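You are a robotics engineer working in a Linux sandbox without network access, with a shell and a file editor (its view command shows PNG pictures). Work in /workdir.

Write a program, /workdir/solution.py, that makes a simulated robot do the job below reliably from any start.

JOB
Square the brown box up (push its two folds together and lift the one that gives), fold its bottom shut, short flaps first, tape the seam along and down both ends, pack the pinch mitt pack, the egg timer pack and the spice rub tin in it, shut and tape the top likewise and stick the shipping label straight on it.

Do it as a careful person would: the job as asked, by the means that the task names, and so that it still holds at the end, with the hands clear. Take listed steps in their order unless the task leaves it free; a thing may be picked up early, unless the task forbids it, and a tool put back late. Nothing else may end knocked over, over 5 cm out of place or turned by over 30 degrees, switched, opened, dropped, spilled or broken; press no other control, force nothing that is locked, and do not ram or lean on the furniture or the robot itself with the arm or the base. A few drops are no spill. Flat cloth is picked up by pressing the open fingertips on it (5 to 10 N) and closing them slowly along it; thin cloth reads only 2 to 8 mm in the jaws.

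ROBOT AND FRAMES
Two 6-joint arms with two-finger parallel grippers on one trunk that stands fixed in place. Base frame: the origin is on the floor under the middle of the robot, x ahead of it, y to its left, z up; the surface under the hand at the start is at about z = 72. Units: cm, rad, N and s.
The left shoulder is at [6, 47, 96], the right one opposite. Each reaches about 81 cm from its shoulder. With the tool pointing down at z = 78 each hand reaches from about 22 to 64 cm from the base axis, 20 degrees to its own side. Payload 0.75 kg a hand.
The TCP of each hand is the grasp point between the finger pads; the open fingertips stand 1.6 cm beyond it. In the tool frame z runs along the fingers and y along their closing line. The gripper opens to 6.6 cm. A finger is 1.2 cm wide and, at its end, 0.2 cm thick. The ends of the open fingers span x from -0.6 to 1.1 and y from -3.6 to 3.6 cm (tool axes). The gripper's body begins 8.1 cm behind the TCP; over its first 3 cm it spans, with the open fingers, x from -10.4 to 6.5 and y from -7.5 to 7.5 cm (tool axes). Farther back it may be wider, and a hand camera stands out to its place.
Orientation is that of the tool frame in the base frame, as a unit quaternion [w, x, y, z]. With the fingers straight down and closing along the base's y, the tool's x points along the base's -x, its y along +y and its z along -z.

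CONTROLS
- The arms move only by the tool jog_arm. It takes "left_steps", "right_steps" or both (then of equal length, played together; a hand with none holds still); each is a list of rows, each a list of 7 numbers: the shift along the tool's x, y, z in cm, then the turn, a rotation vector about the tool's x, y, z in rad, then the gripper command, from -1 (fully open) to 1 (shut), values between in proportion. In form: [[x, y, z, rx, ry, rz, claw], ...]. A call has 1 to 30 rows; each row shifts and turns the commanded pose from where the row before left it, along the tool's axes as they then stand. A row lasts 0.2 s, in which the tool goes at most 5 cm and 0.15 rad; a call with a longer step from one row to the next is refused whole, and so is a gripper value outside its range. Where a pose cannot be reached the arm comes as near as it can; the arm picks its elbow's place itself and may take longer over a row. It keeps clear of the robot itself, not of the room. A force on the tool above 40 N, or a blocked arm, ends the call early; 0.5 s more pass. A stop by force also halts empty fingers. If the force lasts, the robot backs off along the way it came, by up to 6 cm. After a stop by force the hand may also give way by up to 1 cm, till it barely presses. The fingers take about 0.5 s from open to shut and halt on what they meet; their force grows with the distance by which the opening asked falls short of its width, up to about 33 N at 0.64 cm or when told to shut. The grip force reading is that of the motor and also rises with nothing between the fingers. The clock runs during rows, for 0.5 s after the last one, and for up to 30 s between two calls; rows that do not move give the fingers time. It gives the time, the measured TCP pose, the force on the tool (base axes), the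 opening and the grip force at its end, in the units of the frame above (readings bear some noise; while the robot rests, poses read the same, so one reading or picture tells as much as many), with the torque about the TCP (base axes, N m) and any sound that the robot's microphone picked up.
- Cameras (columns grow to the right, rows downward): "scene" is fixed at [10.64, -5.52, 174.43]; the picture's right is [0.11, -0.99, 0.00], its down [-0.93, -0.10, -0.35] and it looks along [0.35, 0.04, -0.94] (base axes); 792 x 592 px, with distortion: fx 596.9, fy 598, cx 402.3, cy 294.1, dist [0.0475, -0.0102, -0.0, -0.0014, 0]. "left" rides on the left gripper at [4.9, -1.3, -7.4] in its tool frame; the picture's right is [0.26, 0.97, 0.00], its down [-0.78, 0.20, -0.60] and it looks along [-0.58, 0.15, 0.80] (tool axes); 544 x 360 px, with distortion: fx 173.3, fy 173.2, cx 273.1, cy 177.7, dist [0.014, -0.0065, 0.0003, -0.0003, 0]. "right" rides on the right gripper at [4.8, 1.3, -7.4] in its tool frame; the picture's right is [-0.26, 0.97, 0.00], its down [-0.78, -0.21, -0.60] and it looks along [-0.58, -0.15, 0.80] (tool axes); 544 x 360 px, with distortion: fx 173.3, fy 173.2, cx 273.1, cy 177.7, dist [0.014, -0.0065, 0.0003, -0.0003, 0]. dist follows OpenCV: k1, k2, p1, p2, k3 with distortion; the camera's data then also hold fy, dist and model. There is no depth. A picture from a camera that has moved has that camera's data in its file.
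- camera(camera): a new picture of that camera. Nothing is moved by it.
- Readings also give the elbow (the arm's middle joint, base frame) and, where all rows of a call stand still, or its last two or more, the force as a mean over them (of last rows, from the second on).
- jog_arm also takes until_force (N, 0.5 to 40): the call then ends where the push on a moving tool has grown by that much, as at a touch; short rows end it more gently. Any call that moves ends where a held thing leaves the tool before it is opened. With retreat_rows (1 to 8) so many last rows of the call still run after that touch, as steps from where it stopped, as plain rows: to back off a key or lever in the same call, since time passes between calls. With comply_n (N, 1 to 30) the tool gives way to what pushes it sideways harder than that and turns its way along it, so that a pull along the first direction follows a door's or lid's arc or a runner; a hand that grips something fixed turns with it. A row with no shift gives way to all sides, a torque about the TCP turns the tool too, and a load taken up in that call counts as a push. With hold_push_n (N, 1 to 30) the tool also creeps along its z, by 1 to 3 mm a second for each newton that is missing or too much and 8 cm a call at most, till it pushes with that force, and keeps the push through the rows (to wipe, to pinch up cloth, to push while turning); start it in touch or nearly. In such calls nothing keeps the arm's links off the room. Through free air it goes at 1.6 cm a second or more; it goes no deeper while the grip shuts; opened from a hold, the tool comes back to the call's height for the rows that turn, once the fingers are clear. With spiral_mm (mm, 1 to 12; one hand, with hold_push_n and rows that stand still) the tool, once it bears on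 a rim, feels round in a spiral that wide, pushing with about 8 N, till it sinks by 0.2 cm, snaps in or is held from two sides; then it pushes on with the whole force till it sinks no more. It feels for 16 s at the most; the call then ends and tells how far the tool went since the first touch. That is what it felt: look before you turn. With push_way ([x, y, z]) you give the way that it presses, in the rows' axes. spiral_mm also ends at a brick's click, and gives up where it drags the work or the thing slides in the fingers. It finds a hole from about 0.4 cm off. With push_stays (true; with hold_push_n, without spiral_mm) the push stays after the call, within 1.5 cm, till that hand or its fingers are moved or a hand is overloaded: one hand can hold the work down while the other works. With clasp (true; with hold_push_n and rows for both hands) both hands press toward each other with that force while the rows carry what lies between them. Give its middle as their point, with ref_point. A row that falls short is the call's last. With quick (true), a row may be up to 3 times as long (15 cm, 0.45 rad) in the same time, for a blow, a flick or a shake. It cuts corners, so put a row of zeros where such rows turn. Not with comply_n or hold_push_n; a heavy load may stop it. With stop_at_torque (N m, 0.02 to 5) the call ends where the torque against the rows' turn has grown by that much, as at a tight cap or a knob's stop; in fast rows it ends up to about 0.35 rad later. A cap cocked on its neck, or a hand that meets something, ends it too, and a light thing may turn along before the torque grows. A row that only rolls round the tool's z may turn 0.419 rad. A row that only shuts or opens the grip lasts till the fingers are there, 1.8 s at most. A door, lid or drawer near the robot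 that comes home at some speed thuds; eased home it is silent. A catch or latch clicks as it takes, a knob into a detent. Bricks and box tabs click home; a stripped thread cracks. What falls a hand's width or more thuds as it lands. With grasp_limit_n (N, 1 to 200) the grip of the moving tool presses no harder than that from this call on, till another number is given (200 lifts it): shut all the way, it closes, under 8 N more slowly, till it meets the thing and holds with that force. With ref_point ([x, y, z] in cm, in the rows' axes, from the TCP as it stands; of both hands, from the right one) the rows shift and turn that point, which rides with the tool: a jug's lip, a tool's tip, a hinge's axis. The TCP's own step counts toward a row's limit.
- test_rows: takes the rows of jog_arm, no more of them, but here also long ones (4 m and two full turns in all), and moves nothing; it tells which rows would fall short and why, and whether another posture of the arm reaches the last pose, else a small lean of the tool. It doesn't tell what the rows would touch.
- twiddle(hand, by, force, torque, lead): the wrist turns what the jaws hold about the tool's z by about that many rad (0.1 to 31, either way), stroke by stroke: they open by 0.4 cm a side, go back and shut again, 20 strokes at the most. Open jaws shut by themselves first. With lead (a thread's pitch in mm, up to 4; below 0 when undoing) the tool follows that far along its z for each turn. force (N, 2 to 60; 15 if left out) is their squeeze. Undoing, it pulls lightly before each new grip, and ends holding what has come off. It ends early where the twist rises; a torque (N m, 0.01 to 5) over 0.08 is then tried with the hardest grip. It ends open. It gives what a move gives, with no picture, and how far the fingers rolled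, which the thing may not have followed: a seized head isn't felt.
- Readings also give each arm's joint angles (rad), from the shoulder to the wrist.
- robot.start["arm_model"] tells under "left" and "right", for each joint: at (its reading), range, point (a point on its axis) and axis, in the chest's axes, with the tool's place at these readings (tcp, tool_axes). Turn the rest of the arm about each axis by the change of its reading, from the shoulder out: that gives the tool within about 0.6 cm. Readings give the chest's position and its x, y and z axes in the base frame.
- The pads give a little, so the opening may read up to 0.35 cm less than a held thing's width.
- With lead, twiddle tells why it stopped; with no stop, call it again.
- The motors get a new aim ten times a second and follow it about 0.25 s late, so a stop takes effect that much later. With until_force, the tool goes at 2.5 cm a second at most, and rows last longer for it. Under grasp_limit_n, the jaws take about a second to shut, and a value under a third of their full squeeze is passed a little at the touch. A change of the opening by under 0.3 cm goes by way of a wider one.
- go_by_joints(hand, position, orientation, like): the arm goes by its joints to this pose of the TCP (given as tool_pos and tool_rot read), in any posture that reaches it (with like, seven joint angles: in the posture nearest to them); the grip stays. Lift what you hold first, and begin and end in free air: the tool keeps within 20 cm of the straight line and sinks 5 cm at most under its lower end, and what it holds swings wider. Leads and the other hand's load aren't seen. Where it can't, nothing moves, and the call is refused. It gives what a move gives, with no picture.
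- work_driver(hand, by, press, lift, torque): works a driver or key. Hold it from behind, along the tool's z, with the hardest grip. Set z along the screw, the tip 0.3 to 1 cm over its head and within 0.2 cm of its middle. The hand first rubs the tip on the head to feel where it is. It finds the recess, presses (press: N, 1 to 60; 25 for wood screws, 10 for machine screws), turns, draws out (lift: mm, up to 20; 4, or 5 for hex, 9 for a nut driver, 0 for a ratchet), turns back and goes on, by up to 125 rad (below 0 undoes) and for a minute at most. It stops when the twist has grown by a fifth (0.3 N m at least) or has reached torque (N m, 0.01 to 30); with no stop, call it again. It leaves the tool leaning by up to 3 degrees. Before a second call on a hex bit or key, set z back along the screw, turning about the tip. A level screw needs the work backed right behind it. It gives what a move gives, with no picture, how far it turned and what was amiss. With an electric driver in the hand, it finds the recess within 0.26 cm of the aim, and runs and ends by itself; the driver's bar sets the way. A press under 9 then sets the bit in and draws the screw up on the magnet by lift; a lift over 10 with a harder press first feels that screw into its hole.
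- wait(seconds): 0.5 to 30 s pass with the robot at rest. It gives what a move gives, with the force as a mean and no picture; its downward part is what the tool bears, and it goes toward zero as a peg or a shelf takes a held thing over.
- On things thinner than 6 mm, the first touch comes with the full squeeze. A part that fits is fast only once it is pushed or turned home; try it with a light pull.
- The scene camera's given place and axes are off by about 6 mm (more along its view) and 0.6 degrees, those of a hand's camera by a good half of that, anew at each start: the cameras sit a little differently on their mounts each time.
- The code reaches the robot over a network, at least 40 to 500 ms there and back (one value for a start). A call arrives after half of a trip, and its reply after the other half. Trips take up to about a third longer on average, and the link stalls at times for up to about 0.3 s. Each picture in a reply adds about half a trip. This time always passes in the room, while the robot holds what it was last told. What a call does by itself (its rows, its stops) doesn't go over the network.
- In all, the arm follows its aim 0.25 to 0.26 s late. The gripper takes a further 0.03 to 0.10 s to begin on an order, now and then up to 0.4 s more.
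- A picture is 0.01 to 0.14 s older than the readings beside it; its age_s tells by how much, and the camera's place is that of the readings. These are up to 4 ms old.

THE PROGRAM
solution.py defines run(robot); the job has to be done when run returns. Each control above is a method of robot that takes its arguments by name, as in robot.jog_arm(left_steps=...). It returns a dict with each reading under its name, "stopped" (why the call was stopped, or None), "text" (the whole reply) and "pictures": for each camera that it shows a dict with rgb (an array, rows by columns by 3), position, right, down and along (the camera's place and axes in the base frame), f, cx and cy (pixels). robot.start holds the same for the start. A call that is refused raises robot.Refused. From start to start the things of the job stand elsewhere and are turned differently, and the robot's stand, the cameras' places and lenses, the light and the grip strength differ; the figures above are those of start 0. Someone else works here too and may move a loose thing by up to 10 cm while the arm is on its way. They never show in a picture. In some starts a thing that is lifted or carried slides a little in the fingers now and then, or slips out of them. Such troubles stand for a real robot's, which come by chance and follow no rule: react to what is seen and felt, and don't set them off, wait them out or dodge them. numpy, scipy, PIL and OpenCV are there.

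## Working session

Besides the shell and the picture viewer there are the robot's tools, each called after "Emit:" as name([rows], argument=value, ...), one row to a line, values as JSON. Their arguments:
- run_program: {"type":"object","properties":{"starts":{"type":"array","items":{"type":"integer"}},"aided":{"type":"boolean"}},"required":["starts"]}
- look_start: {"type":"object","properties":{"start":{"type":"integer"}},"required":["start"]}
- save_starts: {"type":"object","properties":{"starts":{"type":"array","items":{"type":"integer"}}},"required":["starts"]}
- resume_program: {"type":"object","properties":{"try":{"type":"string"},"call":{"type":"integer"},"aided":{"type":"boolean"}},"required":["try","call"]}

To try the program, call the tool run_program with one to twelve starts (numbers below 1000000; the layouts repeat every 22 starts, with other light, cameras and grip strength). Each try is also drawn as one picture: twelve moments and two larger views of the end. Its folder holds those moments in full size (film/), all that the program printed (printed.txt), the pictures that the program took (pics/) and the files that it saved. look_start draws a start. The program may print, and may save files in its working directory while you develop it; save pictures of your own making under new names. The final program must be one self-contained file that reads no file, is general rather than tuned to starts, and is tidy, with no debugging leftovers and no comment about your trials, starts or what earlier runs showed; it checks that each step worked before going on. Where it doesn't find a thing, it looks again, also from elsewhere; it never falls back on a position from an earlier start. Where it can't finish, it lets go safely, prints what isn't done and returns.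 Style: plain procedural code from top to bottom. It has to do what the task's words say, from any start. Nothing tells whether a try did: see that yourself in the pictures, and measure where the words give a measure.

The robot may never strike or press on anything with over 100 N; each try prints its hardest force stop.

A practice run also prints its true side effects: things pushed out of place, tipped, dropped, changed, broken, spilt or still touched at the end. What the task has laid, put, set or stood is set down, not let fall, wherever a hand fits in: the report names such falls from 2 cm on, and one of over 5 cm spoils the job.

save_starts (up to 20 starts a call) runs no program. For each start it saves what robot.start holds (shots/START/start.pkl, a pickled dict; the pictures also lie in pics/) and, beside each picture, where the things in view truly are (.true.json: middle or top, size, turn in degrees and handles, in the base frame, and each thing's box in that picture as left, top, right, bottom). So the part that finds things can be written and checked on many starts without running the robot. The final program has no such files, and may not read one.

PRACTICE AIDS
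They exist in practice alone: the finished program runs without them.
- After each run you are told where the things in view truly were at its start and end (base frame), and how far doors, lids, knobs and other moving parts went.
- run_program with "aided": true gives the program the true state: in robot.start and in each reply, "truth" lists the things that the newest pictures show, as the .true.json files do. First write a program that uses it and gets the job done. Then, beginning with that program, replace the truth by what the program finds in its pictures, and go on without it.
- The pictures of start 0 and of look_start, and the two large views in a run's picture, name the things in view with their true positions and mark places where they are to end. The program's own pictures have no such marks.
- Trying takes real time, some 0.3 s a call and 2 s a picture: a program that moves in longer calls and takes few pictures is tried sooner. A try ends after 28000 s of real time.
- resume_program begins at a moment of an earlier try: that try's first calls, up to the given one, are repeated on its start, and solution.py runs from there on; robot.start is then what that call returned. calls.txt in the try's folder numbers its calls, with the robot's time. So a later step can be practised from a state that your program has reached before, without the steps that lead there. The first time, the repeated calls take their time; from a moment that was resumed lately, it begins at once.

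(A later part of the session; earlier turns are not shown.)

```bash
cd /workdir && ls && wc -l src/* && cat src/10_geo.py src/20_move.py
```

```text
__pycache__
dev
pics
runs
shots
solution.py
src
start0
view
  154 src/10_geo.py
  238 src/20_move.py
  141 src/25_plan.py
  158 src/30_see.py
   88 src/40_flat.py
   33 src/45_survey.py
  184 src/50_square.py
  115 src/55_box.py
  164 src/60_gun.py
  101 src/65_pack.py
 1376 total
import itertools

import cv2
import numpy as np
from scipy.optimize import least_squares
from scipy.spatial.transform import Rotation

HANDS = ('left', 'right')
TABLE = 72.0
UP = np.array([0.0, 0.0, 1.0])
S = {}  # the robot, its last readings, where each hand is aimed, and what has been measured


class Trouble(Exception):
    """A step that could not be done."""


# ---------------------------------------------------------------- geometry

def V(*values):
    return np.array(values, float)


def unit(v):
    v = np.asarray(v, float)
    return v / np.linalg.norm(v)


def cosd(degrees):
    return np.cos(np.radians(degrees))


def sind(degrees):
    return np.sin(np.radians(degrees))


def wrap(angle):
    return (angle + np.pi) % (2 * np.pi) - np.pi


def rot(vector):
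    return cv2.Rodrigues(np.asarray(vector, float))[0]


def rotvec(R):
    return Rotation.from_matrix(R).as_rotvec()


def turn(axis, degrees):
    return rot(unit(axis) * np.radians(degrees))


def rz(a):
    c, s = np.cos(a), np.sin(a)
    return np.array([[c, -s, 0], [s, c, 0], [0, 0, 1]])


def ry(a):
    c, s = np.cos(a), np.sin(a)
    return np.array([[c, 0, s], [0, 1, 0], [-s, 0, c]])


def frame(z, y):
    """Tool axes with the fingers along z, closing as nearly as can be along y."""
    z = unit(z)
    y = unit(y - z * np.dot(y, z))
    return np.column_stack([np.cross(y, z), y, z])


def leaning(toward, degrees):
    """The direction straight down, tilted toward a level direction."""
    return -UP * cosd(degrees) + unit(toward) * sind(degrees)


def at_tip(point, R, y=0.0):
    """The tool pose that puts the fingertips (or the one at this tool y) at a point."""
    return point - R @ V(0.25, y, 1.6), R


def shifted(tool, by):
    return tool[0] + by, tool[1]


# ---------------------------------------------------------------- arm kinematics

SIDE = {'left': -1.0, 'right': 1.0}
UPPER, FORE, HAND, CRANK = 30.59, 30.0, 19.97, 0.1974
Q_LOW = V(-3.0, -1.75, 0.15, -3.0, -1.78, -3.0)
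Q_HIGH = V(3.0, 1.18, 3.0, 3.0, 2.14, 3.0)
STIFFNESS = V(60, 280, 320, 80, 300, 9)  # N m per rad


def shoulder(hand):
    return V(6, -47 * SIDE[hand], 96)


def arm_points(hand, q):
    """Elbow, wrist, TCP and tool axes at these joint angles."""
    s = SIDE[hand]
    waist = rz(s * q[0])
    elbow = shoulder(hand) + waist @ ry(q[1] + CRANK)[:, 2] * UPPER
    forearm = waist @ ry(q[1] + q[2])
    wrist = elbow + forearm[:, 2] * FORE
    R = forearm @ rz(s * q[3]) @ ry(q[4]) @ rz(s * q[5])
    return elbow, wrist, wrist + R[:, 2] * HAND, R


def forward(hand, q):
    return arm_points(hand, q)[2:]


def postures(hand, p, R):
    """Both elbow-up sets of joint angles for a tool pose; none if it is out of reach."""
    s = SIDE[hand]
    w = p - R[:, 2] * HAND - shoulder(hand)
    d = np.linalg.norm(w)
    if not 5 < d < UPPER + FORE - 0.02:
        return []
    heading, lean = np.arctan2(w[1], w[0]), np.arctan2(np.hypot(w[0], w[1]), w[2])
    a = np.arccos((UPPER ** 2 + d * d - FORE ** 2) / (2 * UPPER * d))
    b = np.arccos((FORE ** 2 + d * d - UPPER ** 2) / (2 * FORE * d))
    M = (rz(heading) @ ry(lean + b)).T @ R
    bend = np.arccos(np.clip(M[2, 2], -1, 1))
    u, v = np.arctan2(M[1, 2], M[0, 2]), np.arctan2(M[2, 1], -M[2, 0])
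    return [V(s * heading, lean - a - CRANK, a + b + CRANK, s * wrap(u + flip), sign * bend, s * wrap(v + flip))
            for flip, sign in ((0, 1), (np.pi, -1))]


def nearest_posture(hand, p, R, near):
    found = [near + wrap(q - near) for q in postures(hand, p, R)]
    return min(found, key=lambda q: np.abs(q - near).sum()) if found else None


def allowed(q, margin=0.0):
    return q is not None and bool((q > Q_LOW + margin).all() and (q < Q_HIGH - margin).all())


def true_pose(hand, q, error=None):
    """Where the tool really is at these joint readings. The error: joint offsets, shift, turn, camera mount."""
    error = S['error'][hand] if error is None else error
    p, R = forward(hand, q + error[:6])
    return p + error[6:9], rot(error[9:12]) @ R


def joints_for(hand, tool, near=None):
    """The joint readings that really put the tool at a pose: those next to near, or else all allowed ones."""
    error = S['error'][hand]
    p, R = tool[0] - error[6:9], rot(-error[9:12]) @ tool[1]
    if near is None:
        return [q - error[:6] for q in postures(hand, p, R) if allowed(q - error[:6])]
    q = nearest_posture(hand, p, R, near + error[:6])
    return None if q is None else q - error[:6]


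# ---------------------------------------------------------------- motion

def begin(robot):
    S.update(robot=robot, reading=robot.start, grip={}, aim={}, sent={}, held={}, weight={},
             drift={hand: np.zeros(6) for hand in HANDS}, bias={hand: np.zeros(6) for hand in HANDS},
             error={hand: np.zeros(18) for hand in HANDS},
             room={'table': [block((60, 0, TABLE - 10), (200, 300, 20))], 'bench': [block((0, 0, 73), (39, 130, 21))],
                   'leaflet': [block((76, -20, 85), (30, 70, 28))]})
    for hand in HANDS:
        take_stock(hand)
        S['grip'][hand] = 6.6


def read_pose(hand):
    w, x, y, z = S['reading'][hand + '_tool_rot']
    return V(*S['reading'][hand + '_tool_pos']), Rotation.from_quat([x, y, z, w]).as_matrix()


def joints(hand):
    """The measured joint angles, refined by the finer reading of the tool's pose."""
    q = np.delete(S['reading'][hand + '_joint angles'], 2)
    fine = nearest_posture(hand, *read_pose(hand), q)
    return fine if fine is not None and np.abs(fine - q).max() < 0.03 else q


def pose(hand):
    return true_pose(hand, joints(hand))


def aim(hand):
    return true_pose(hand, S['aim'][hand])


def tip(hand, y=0.0):
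    p, R = pose(hand)
    return p + R @ V(0.25, y, 1.6)


def gap(hand):
    return S['reading'][hand + '_finger_gap']


def force(hand):
    return V(*S['reading'].get(hand + '_mean force', S['reading'][hand + '_ft_force']))


def between(a, b, share):
    return a[0] + (b[0] - a[0]) * share, a[1] @ rot(rotvec(a[1].T @ b[1]) * share)


def follow(hand, tools, q):
    """Joint angles along a run of tool poses, or None where the arm cannot keep to it."""
    path = []
    for tool in tools:
        new = joints_for(hand, tool, q)
        if not allowed(new) or np.abs(new - q).max() > 0.9:
            return None
        path.append(new)
        q = new
    return path


def straight(start, ways, step, twist):
    """Rows along straight lines through each hand's waypoints; the hands pass their waypoints together."""
    rows, last = {hand: [] for hand in ways}, dict(start)
    for i in range(max(len(way) for way in ways.values())):
        goal = {hand: way[min(i, len(way) - 1)] for hand, way in ways.items()}
        n = max(max(np.linalg.norm(goal[h][0] - last[h][0]) / step,
                    np.linalg.norm(rotvec(last[h][1].T @ goal[h][1])) / twist) for h in ways)
        n = max(1, int(np.ceil(n - 1e-6)))
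        for hand in ways:
            rows[hand] += [between(last[hand], goal[hand], k / n) for k in range(1, n + 1)]
        last = goal
    return rows


def give(hand, q, point, push):
    """How far the joints give way when a point (in tool axes) pushes with this force."""
    def place(q):
        p, R = forward(hand, q)
        return p + R @ point

    return V(*[(place(q + 1e-3 * e) - place(q)) @ push for e in np.eye(6)]) * 10 / STIFFNESS


def pressing(hand, tool, point, push):
    """The pose to aim at so that the tool rests at a pose while a point of it pushes with this force."""
    q = joints_for(hand, tool, S['aim'][hand])
    if q is None:
        raise Trouble('a place is out of the %s hand\'s reach' % hand)
    return true_pose(hand, q + give(hand, q, tool[1].T @ (point - tool[0]), push))


def order_for(hand, q, drift):
    """The pose to command so that the soft joints come to rest at q, against their weight and friction."""
    def energy(q):
        elbow, wrist, p = arm_points(hand, q)[:3]
        return (0.43 * elbow[2] + 0.24 * wrist[2] + 0.26 * p[2]) / 30

    sag = V(0, 1, 0.88, 1, 1, 0) * V(*[energy(q) - energy(q + 1e-3 * e) for e in np.eye(6)]) / 1e-3
    friction = V(0.1, 0.14 + 0.62 * abs(sag[1]), 0.38, 0.15, 0.16, 0.12)
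    load = give(hand, q, *S['weight'][hand]) if hand in S['weight'] else 0
    return forward(hand, q + S['bias'][hand] + load + np.radians(friction * drift - sag))


def take_stock(hand, push=np.zeros(3)):
    """Takes the hand to be aimed where it is, while its fingertips push with this force."""
    S['aim'][hand], S['bias'][hand] = joints(hand), give(hand, joints(hand), V(0, 0, 1.6), push)
    S['sent'][hand] = order_for(hand, S['aim'][hand], S['drift'][hand])


def orders_along(hand, path):
    """The poses to command along a joint path, and the way that each joint last moved."""
    orders, last, drift = [], S['aim'][hand], S['drift'][hand]
    for q in path:
        drift = np.clip(drift + (q - last) / 0.002, -1, 1)
        orders.append((order_for(hand, q, drift), drift))
        last = q
    return orders


def play(paths, rest=1, **options):
    """Runs joint paths as rows of jog_arm. Returns why it stopped early, or None."""
    count = max(len(path) for path in paths.values()) + rest
    paths = {hand: list(path) + [path[-1]] * (count - len(path)) for hand, path in paths.items()}
    orders = {hand: orders_along(hand, path) for hand, path in paths.items()}
    plan, last = [], S['sent']
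    for i in range(count):
        goal = {hand: orders[hand][i][0] for hand in paths}
        parts = straight(last, {hand: [goal[hand]] for hand in paths}, 4.95, 0.149)
        plan += [(i, dict(zip(parts, part))) for part in zip(*parts.values())]
        last = goal
    size = int(np.ceil(len(plan) / np.ceil(len(plan) / 30)))
    for first in range(0, len(plan), size):
        part, rows = plan[first:first + size], {}
        lines = {hand: [S['sent'][hand]] + [goal[hand] for _, goal in part] for hand in paths}
        for hand, line in lines.items():
            claw = float(np.clip(1 - S['grip'][hand] / 3.3, -1, 1))
            rows[hand + '_steps'] = [[*map(float, R0.T @ (p - p0)), *map(float, rotvec(R0.T @ R)), claw]
                                     for (p0, R0), (p, R) in zip(line, line[1:])]
        S['reading'] = S['robot'].jog_arm(**rows, **options)
        stopped = S['reading']['stopped']
        if 'out of reach' in S['reading']['text']:
            stopped = stopped or 'fell short'
        for hand, line in lines.items():
            if stopped:
                S['drift'][hand] = np.zeros(6)
                take_stock(hand)
            else:
                S['sent'][hand], S['drift'][hand] = line[-1], orders[hand][part[-1][0]][1]
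                S['aim'][hand] = nearest_posture(hand, *forward(hand, paths[hand][part[-1][0]]), joints(hand))
        if stopped:
            return stopped
    return None


def move(left=None, right=None, step=3.0, twist=0.12, grips=None, rest=1, **options):
    """Moves one hand or both along straight lines to a tool pose, or through a list of them."""
    S['grip'].update(grips or {})
    ways = {hand: way if isinstance(way, list) else [way]
            for hand, way in (('left', left), ('right', right)) if way is not None}
    for hand in grips or {}:
        ways.setdefault(hand, [aim(hand)])
    rows = straight({hand: aim(hand) for hand in ways}, ways, step, twist)
    paths = {hand: follow(hand, rows[hand], S['aim'][hand]) for hand in ways}
    for hand in ways:
        if paths[hand] is None:
            raise Trouble('the %s hand cannot follow its way' % hand)
    return play(paths, rest, **options)


def set_grip(hand, opening, rest=3, **options):
    S['grip'][hand] = opening
    return play({hand: [S['aim'][hand]]}, rest, **options)


def joint_line(hand, start, goal):
    """Evenly spaced joint angles from start to goal, no row longer than jog_arm takes."""
    fine = [forward(hand, start + (goal - start) * k / 12) for k in range(13)]
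    need = max(max(np.linalg.norm(b[0] - a[0]) / 4.2, np.linalg.norm(rotvec(a[1].T @ b[1])) / 0.135)
               for a, b in zip(fine, fine[1:]))
    n = int(max(12 * need, np.abs(goal - start).max() / 0.2)) + 1
    return [start + (goal - start) * k / n for k in range(1, n + 1)]


def run_joints(hand, path):
    """Runs one hand's joint path; a stretch where the wrist is nearly straight is left to go_by_joints."""
    bends = np.abs([q[4] for q in path])
    straight_wrist = np.flatnonzero(bends < 0.3)
    if not len(straight_wrist):
        return play({hand: path})
    first = straight_wrist[0]
    last = min([i for i in range(first, len(path)) if bends[i] >= 0.3] + [len(path) - 1])
    stopped = play({hand: path[:first] or [S['aim'][hand]]}, rest=0)
    if stopped:
        return stopped
    (p, R), drift = orders_along(hand, path[first:last + 1])[-1]
    S['reading'] = S['robot'].go_by_joints(hand=hand, position=p.tolist(), like=np.insert(path[last], 2, 0).tolist(),
                                           orientation=np.roll(Rotation.from_matrix(R).as_quat(), 1).tolist())
    S['aim'][hand], S['sent'][hand], S['drift'][hand] = path[last], (p, R), drift
    if S['reading']['stopped']:
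        take_stock(hand)
        return S['reading']['stopped']
    return run_joints(hand, path[last + 1:]) if path[last + 1:] else None


def settle(*hands, within=0.2, tries=2):
    """Takes up what is left of the lag of hands that touch nothing."""
    goals = {hand: aim(hand) for hand in hands}
    for _ in range(tries):
        off = [hand for hand, (p, R) in goals.items()
               if np.linalg.norm(p - pose(hand)[0]) > within or np.linalg.norm(rotvec(R @ pose(hand)[1].T)) > 0.015]
        for hand in off:
            take_stock(hand)
        if not off or move(**{hand: goals[hand] for hand in off}, step=1.5):
            return


def bear_up(*hands, gain=0.8, reach=3.3):
    """Commands each hand farther on by what its load has held it back, up to a reach that limits the force."""
    for hand in hands:
        q = S['aim'][hand]
        bias = S['bias'][hand] + gain * (q - joints(hand))
        arm = np.linalg.norm((aim(hand)[0] - shoulder(hand))[:2])
        most = V(reach / arm, 0.0, 0.0, 0.02, 0.0, 0.02)
        S['bias'][hand] = np.clip(bias, -most, most)


def relax(*hands):
    for hand in hands:
        S['bias'][hand] = np.zeros(6)


def touch(hand, by, newtons=6.0, step=0.4):
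    """Shifts a hand slowly until it meets something. Tells whether it did."""
    return move(**{hand: shifted(aim(hand), by)}, step=step, until_force=newtons) is not None
```

```bash
cd /workdir && cat src/25_plan.py src/30_see.py
```

```text
# ---------------------------------------------------------------- keeping clear of things

def hand_points(hand, opening):
    """Points on the outside of the gripper, in tool axes."""
    half = opening / 2
    one_side = [(x + (x_base - x) * t, half + thick * t, 1.6 - 7.1 * t) for t in (0, 0.25, 0.5, 0.75, 1)
                for x, x_base in ((-0.35, -2.3), (0.85, 3.3)) for thick in (0, 2.2)]
    one_side += [(-2, 7.5, -8.1), (2, 7.5, -8.1), (-2, 7.5, -11), (2, 7.5, -11), (-2, 3.7, -8.1), (2, 3.7, -8.1),
                (4.5, 3, -10.5), (-10.4, 2.2, -11.8), (-8.5, 2.2, -10), (-6, 2.2, -12), (-7.5, 2.2, -15.5),
                (3, 3, -15), (-3, 3, -15), (3, 3.5, -21), (-3, 3.5, -21)]
    lens = [(x, SIDE[hand] * y, z) for x, y, z in ((6.5, 1.3, -8), (5, 1.3, -6.9), (5.5, 2.6, -8), (5.5, 0, -8))]
    return np.vstack([one_side, V(*one_side) * V(1, -1, 1), lens])


def arm_cloud(hand, q, opening=None):
    """Points on the gripper, on what it holds and under the forearm."""
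    elbow, wrist = arm_points(hand, q)[:2]
    p, R = true_pose(hand, q)
    points = hand_points(hand, S['grip'][hand] if opening is None else opening)
    points = np.vstack([points, S['held'].get(hand, np.zeros((0, 3)))])
    return np.vstack([points @ R.T + p, [elbow + (wrist - elbow) * t - 3.5 * UP for t in (0.3, 0.55, 0.8)]])


def block(middle, size, R=np.eye(3)):
    return V(*middle), R, V(*size) / 2


def clearance(points, blocks):
    """The least distance of any point from any block; below zero where one is inside."""
    least = np.inf
    for middle, R, half in blocks:
        d = np.abs((points - middle) @ R) - half
        least = min(least, (np.linalg.norm(np.maximum(d, 0), axis=1) + np.minimum(d.max(1), 0)).min())
    return least


def room(without=()):
    return [one for name, blocks in S['room'].items() if name not in without for one in blocks]


def other_arm(hand):
    """Blocks around the other hand and its forearm."""
    other = HANDS[hand == 'left']
    elbow, wrist, p, R = arm_points(other, S['aim'][other])
    blocks = [block(p + R @ V(0.3, 0, -3), (5, S['grip'][other] + 4, 9), R), block(p + R @ V(1.5, 0, -9.5), (9, 15, 4), R),
              block(p + R @ V(-3.5, 0, -13), (14, 6, 6), R), block(p + R @ V(0, 0, -19), (7, 7, 8), R),
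              block((elbow + wrist) / 2, (7, 7, 30), frame(wrist - elbow, np.cross(UP, wrist - elbow)))]
    if other in S['held']:
        low, high = S['held'][other].min(0), S['held'][other].max(0)
        blocks.append(block(p + R @ (low + high) / 2, high - low, R))
    return blocks


def path_clearance(hand, path, blocks):
    return clearance(np.vstack([arm_cloud(hand, q) for q in path]), blocks)


def pointing(hand, p, target, roll=0.0):
    """Joint angles that put the tool at p, pointing at a target, with this angle of the last joint."""
    z = unit(target - p)
    for q in sorted(postures(hand, p, frame(z, V(0.3, 1, 0.1))), key=lambda q: abs(q[3])):
        q[5] = roll
        if allowed(q, 0.1):
            return q
    return None


def raised(hand, q, by):
    p, R = true_pose(hand, q)
    back = unit((shoulder(hand) - p) * V(1, 1, 0))
    for draw in (0, 0.5, 1):
        up = joints_for(hand, (p + (UP + draw * back) * by, R), q)
        if allowed(up):
            return up
    return q


def ease(hand, way, blocks=(), opening=None):
    """How easily an arm follows a list of tool poses (below 0: not at all), and from which joint angles."""
    rows = [way[0]] + straight({hand: way[0]}, {hand: way}, 3.0, 0.12)[hand]
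    best = (-np.inf, None)
    for q in joints_for(hand, way[0]):
        path = follow(hand, rows, q)
        if path is not None:
            path = np.array(path)
            spare = np.minimum(path - Q_LOW, Q_HIGH - path).min(0)
            score = min(1, np.abs(path[:, 4]).min() / 0.45, spare.min() / 0.2, (path[:, 2].min() - CRANK) / 0.4)
            if blocks:
                score = min(score, clearance(np.vstack([arm_cloud(hand, q, opening) for q in path]), blocks) / 2)
            best = max(best, (score - 0.02 * np.abs(path[:, 3]).mean(), q), key=lambda entry: entry[0])
    return best


def choose(hand, way_for, options, without=(), opening=None):
    """The option whose way the arm follows best, earlier ones preferred, and the joint angles to begin from."""
    best, blocks = (0, None, None), room(without)
    for option in options:
        score, q = ease(hand, way_for(option), blocks, opening)
        if score > best[0] + (0.05 if best[2] is not None else 0):
            best = score, option, q
        if score > 0.9:
            break
    note('   choose', hand, best[:2])
    if best[2] is None:
        raise Trouble('the %s hand has no way to do the next step' % hand)
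    return best[1:]


def travel(hand, goal, opening=None, without=(), margin=2.5):
    """Takes a hand through free air to a tool pose or to joint angles, by the joints and clear of things."""
    if opening is not None:
        S['grip'][hand] = opening
    start, blocks = S['aim'][hand], room(without) + other_arm(hand)
    goals = joints_for(hand, goal) if isinstance(goal, tuple) else [goal]
    if not goals:
        raise Trouble('a place is out of the %s hand\'s reach' % hand)
    end = min(goals, key=lambda q: np.abs(q - start).sum() + abs(q[3]))
    need = min(margin, path_clearance(hand, [start], blocks) - 0.3, path_clearance(hand, [end], blocks) - 0.3)
    routes = [[]] + [[raised(hand, start, by), raised(hand, end, by)] for by in (5, 10, 18)]
    for x, y, z in ((32, 22, 106), (30, 36, 108)):
        p = V(x, -y * SIDE[hand], z)
        via = pointing(hand, p, p - UP, (start[5] + end[5]) / 2)
        routes += [[via], [raised(hand, start, 10), via, raised(hand, end, 10)]]
    best = (-np.inf, None)
    for route in routes:
        stops = [start] + route + [end]
        path = [q for a, b in zip(stops, stops[1:]) for q in joint_line(hand, a, b)]
        best = max(best, (path_clearance(hand, path, blocks), path), key=lambda entry: entry[0])
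        if best[0] >= need:
            break
    if best[0] < min(need, 0.5) - 0.7:
        raise Trouble('the %s hand finds no free way' % hand)
    if run_joints(hand, best[1]) and run_joints(hand, joint_line(hand, S['aim'][hand], end)):
        raise Trouble('the %s hand was stopped on its way' % hand)


def park(hand):
    p = V(30, -34 * SIDE[hand], 104)
    travel(hand, pointing(hand, p, p - UP))


# ---------------------------------------------------------------- cameras

FINGER_PARTS = (((0.1, 0, 1.7), (1.5, 0.3, 1.7), (3.0, 0, -4.3), (2.9, 1.6, -4.3), (-1.4, 0, -5.5), (-0.5, 0, -6.6)),
                ((3.6, 0, -5.0), (3.3, 2.2, -4.5), (3.4, 2.4, -6.0), (3.0, 0, -6.7), (-0.5, 0, -6.7), (2.8, 2.0, -6.9)))


def project(cam, points):
    d = np.asarray(points, float) - cam['position']
    z = np.maximum(d @ cam['along'], 0.05)
    x, y = np.clip(d @ cam['right'] / z, -6, 6), np.clip(d @ cam['down'] / z, -6, 6)
    k1, k2, p1, p2 = cam['dist'][:4]
    r2 = np.minimum(x * x + y * y, 3.8)
    radial = 1 + k1 * r2 + k2 * r2 * r2
    return np.stack([cam['cx'] + cam['f'] * (x * radial + 2 * p1 * x * y + p2 * (r2 + 2 * x * x)),
                     cam['cy'] + cam['fy'] * (y * radial + p1 * (r2 + 2 * y * y) + 2 * p2 * x * y)], -1)


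def rays(cam, pixels):
    K = np.array([[cam['f'], 0, cam['cx']], [0, cam['fy'], cam['cy']], [0, 0, 1.0]])
    flat = cv2.undistortPoints(np.asarray(pixels, float).reshape(-1, 1, 2), K, V(*cam['dist'])).reshape(-1, 2)
    return flat[:, :1] * cam['right'] + flat[:, 1:] * cam['down'] + cam['along']


def on_plane(cam, pixels, point, normal=UP):
    d = rays(cam, pixels)
    return cam['position'] + d * ((point - cam['position']) @ normal / (d @ normal))[:, None]


def sample(image, pixels):
    pixels = np.asarray(pixels, np.float32)
    if pixels.ndim == 2:
        return sample(image, pixels[None])[0]
    return cv2.remap(image, pixels[..., 0], pixels[..., 1], cv2.INTER_LINEAR)


def nudged(cam, by):
    """The camera shifted by by[:3] and turned by by[3:] about its pivot (for a hand, the TCP)."""
    R = rot(by[3:6])
    return dict(cam, position=cam['pivot'] + by[:3] + R @ (cam['position'] - cam['pivot']),
                right=R @ cam['right'], down=R @ cam['down'], along=R @ cam['along'])


def hand_error(hand, q, error):
    """The shift and turn from a hand camera's given pose to its real one."""
    (p0, R0), (p, R) = forward(hand, q), true_pose(hand, q, error)
    return np.r_[p + R @ error[12:15] - p0, rotvec(R @ rot(error[15:18]) @ R0.T)]


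def prepared(name, picture):
    """A picture with its colour planes, what the fingers leave free of it, and its corrected camera."""
    cam = {key: picture[key] for key in ('rgb', 'position', 'right', 'down', 'along', 'f', 'fy', 'cx', 'cy', 'dist')}
    cam['soft'] = cv2.GaussianBlur(picture['rgb'].astype(np.float32), (0, 0), 0.7)
    cam['hsv'] = cv2.cvtColor(cam['soft'] / 255, cv2.COLOR_RGB2HSV)
    free = np.ones(cam['rgb'].shape[:2], np.uint8)
    if name == 'scene':
        cam['pivot'], correction = cam['position'], S.get('scene error', np.zeros(6))
    else:
        p, R = read_pose(name)
        for side in (-1, 1):
            for part in FINGER_PARTS:
                corners = (V(*part) + V(0, gap(name) / 2, 0)) * V(1, side, 1) @ R.T + p
                cv2.fillConvexPoly(free, cv2.convexHull(project(cam, corners).astype(np.int32)), 0)
        cam.update(pivot=p, joints=joints(name))
        correction = hand_error(name, cam['joints'], S['error'][name])
    cam['free'] = cv2.erode(free, np.ones((7, 7), np.uint8), borderValue=0).astype(np.float32)
    return dict(nudged(cam, correction), name=name, given=cam, pivot=cam['pivot'] + correction[:3])


def look(name):
    return prepared(name, S['robot'].camera(camera=name)['pictures'][name])


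def coloured(cam, hue, saturation, value):
    """The mask of pixels within these ranges; the hue's may pass through 0 degrees."""
    h, s, v = np.moveaxis(cam['hsv'], -1, 0)
    return (((h - hue[0]) % 360 <= (hue[1] - hue[0]) % 360) & (s >= saturation[0]) & (s <= saturation[1])
            & (v >= value[0]) & (v <= value[1])).astype(np.float32)


def card_mask(cam, darkest=0.35):
    return coloured(cam, (22, 50), (0.22, 0.62), (darkest, 1))


def uncovered(cam):
    """The mask of pixels that show no dark part of the robot."""
    dark = ((cam['hsv'][..., 1] < 0.25) & (cam['hsv'][..., 2] < 0.42)).astype(np.uint8)
    dark = cv2.dilate(cv2.morphologyEx(dark, cv2.MORPH_OPEN, np.ones((7, 7), np.uint8)), np.ones((5, 5), np.uint8))
    return cam['free'] * (1 - dark)


def edge_points(edges, spacing=0.6):
    """Points along edges (start, end, outward direction), with each one's tangent and outward direction."""
    rows = []
    for a, b, outward in edges:
        a, b = V(*a), V(*b)
        n = max(2, int(np.linalg.norm(b - a) / spacing))
        rows += [(a + (b - a) * t, unit(b - a), V(*outward)) for t in (np.arange(n) + 0.5) / n]
    return np.array(rows).transpose(1, 0, 2)


def find_edges(cam, points, tangents, outward, reach, inside, free):
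    """Beside each projected point, the nearest strong edge that has the right colour on its inner side."""
    centre = project(cam, points)
    along = project(cam, points + 0.1 * tangents) - centre
    normal = np.stack([along[:, 1], -along[:, 0]], 1) / (np.linalg.norm(along, axis=1)[:, None] + 1e-9)
    normal *= np.sign(((project(cam, points + 0.1 * outward) - centre) * normal).sum(1) + 1e-9)[:, None]
    offsets = np.linspace(-reach, reach, int(min(8 * reach, 80)) + 1)
    line = centre[:, None] + offsets[None, :, None] * normal[:, None]
    step = 0.7 * normal[:, None]
    strength = np.linalg.norm(sample(cam['soft'], line + step) - sample(cam['soft'], line - step), axis=2)
    score = np.minimum(strength, 54 + 0.1 * strength) * np.exp(-0.5 * (offsets / reach) ** 2)
    score *= sample(inside, line - 2.5 * normal[:, None]) * sample(free, line)
    best = score.argmax(1)
    return line[np.arange(len(best)), best], normal, score.max(1) > 12, sample(free, centre) > 0.5


def fit_edges(cams, shape, start, spread, inside, reaches, slack=(0.25, 0.006)):
    """Fits a shape's numbers, and a small error of each camera, to the edges in the pictures.

    shape(numbers) gives edge points, tangents and outward directions, and a function that tells which of
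    them a camera can see. Returns the numbers, the cameras' errors, the count and the share of the
    visible points that lie on an edge, and the information matrix.
    """
    n = len(start)
    x0 = np.r_[start, np.zeros(6 * len(cams))]
    weight = 1 / np.r_[spread, np.tile(np.repeat(slack, 3), len(cams))]
    masks, x = [(inside(cam), uncovered(cam)) for cam in cams], x0.copy()

    def posed(x):
        return [nudged(cam, x[n + 6 * i:n + 6 * i + 6]) for i, cam in enumerate(cams)]

    for reach in reaches:
        points, tangents, outward, seen_by = shape(x[:n])
        found, visible = [], 0
        for cam, mask in zip(posed(x), masks):
            target, normal, good, free = find_edges(cam, points, tangents, outward, reach, *mask)
            seen = seen_by(cam) & ((points - cam['position']) @ cam['along'] > 2)
            found.append((good & seen, target[good & seen], normal[good & seen]))
            visible += (seen & free).sum()

        def misses(x):
            points = shape(x[:n])[0]
            return np.concatenate([((project(cam, points[use]) - target) * normal).sum(1)
                                   for cam, (use, target, normal) in zip(posed(x), found)])

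        scale = max(0.5, reach / 4)
        miss = misses(x)
        J = np.column_stack([(misses(x + 1e-4 * e) - miss) / 1e-4 for e in np.eye(len(x))])
        dx = np.zeros(len(x))
        for _ in range(8):
            w = 1 / (1 + ((miss + J @ dx) / scale) ** 2) / (2 * scale) ** 2
            information = J.T @ (J * w[:, None]) + np.diag(weight ** 2)
            dx = -np.linalg.solve(information, J.T @ (w * miss) + weight ** 2 * (x - x0))
        x = x + dx
    hits = int((np.abs(misses(x)) < 1.0).sum())
    return x[:n], x[n:].reshape(-1, 6), hits, hits / max(visible, 1), information
```

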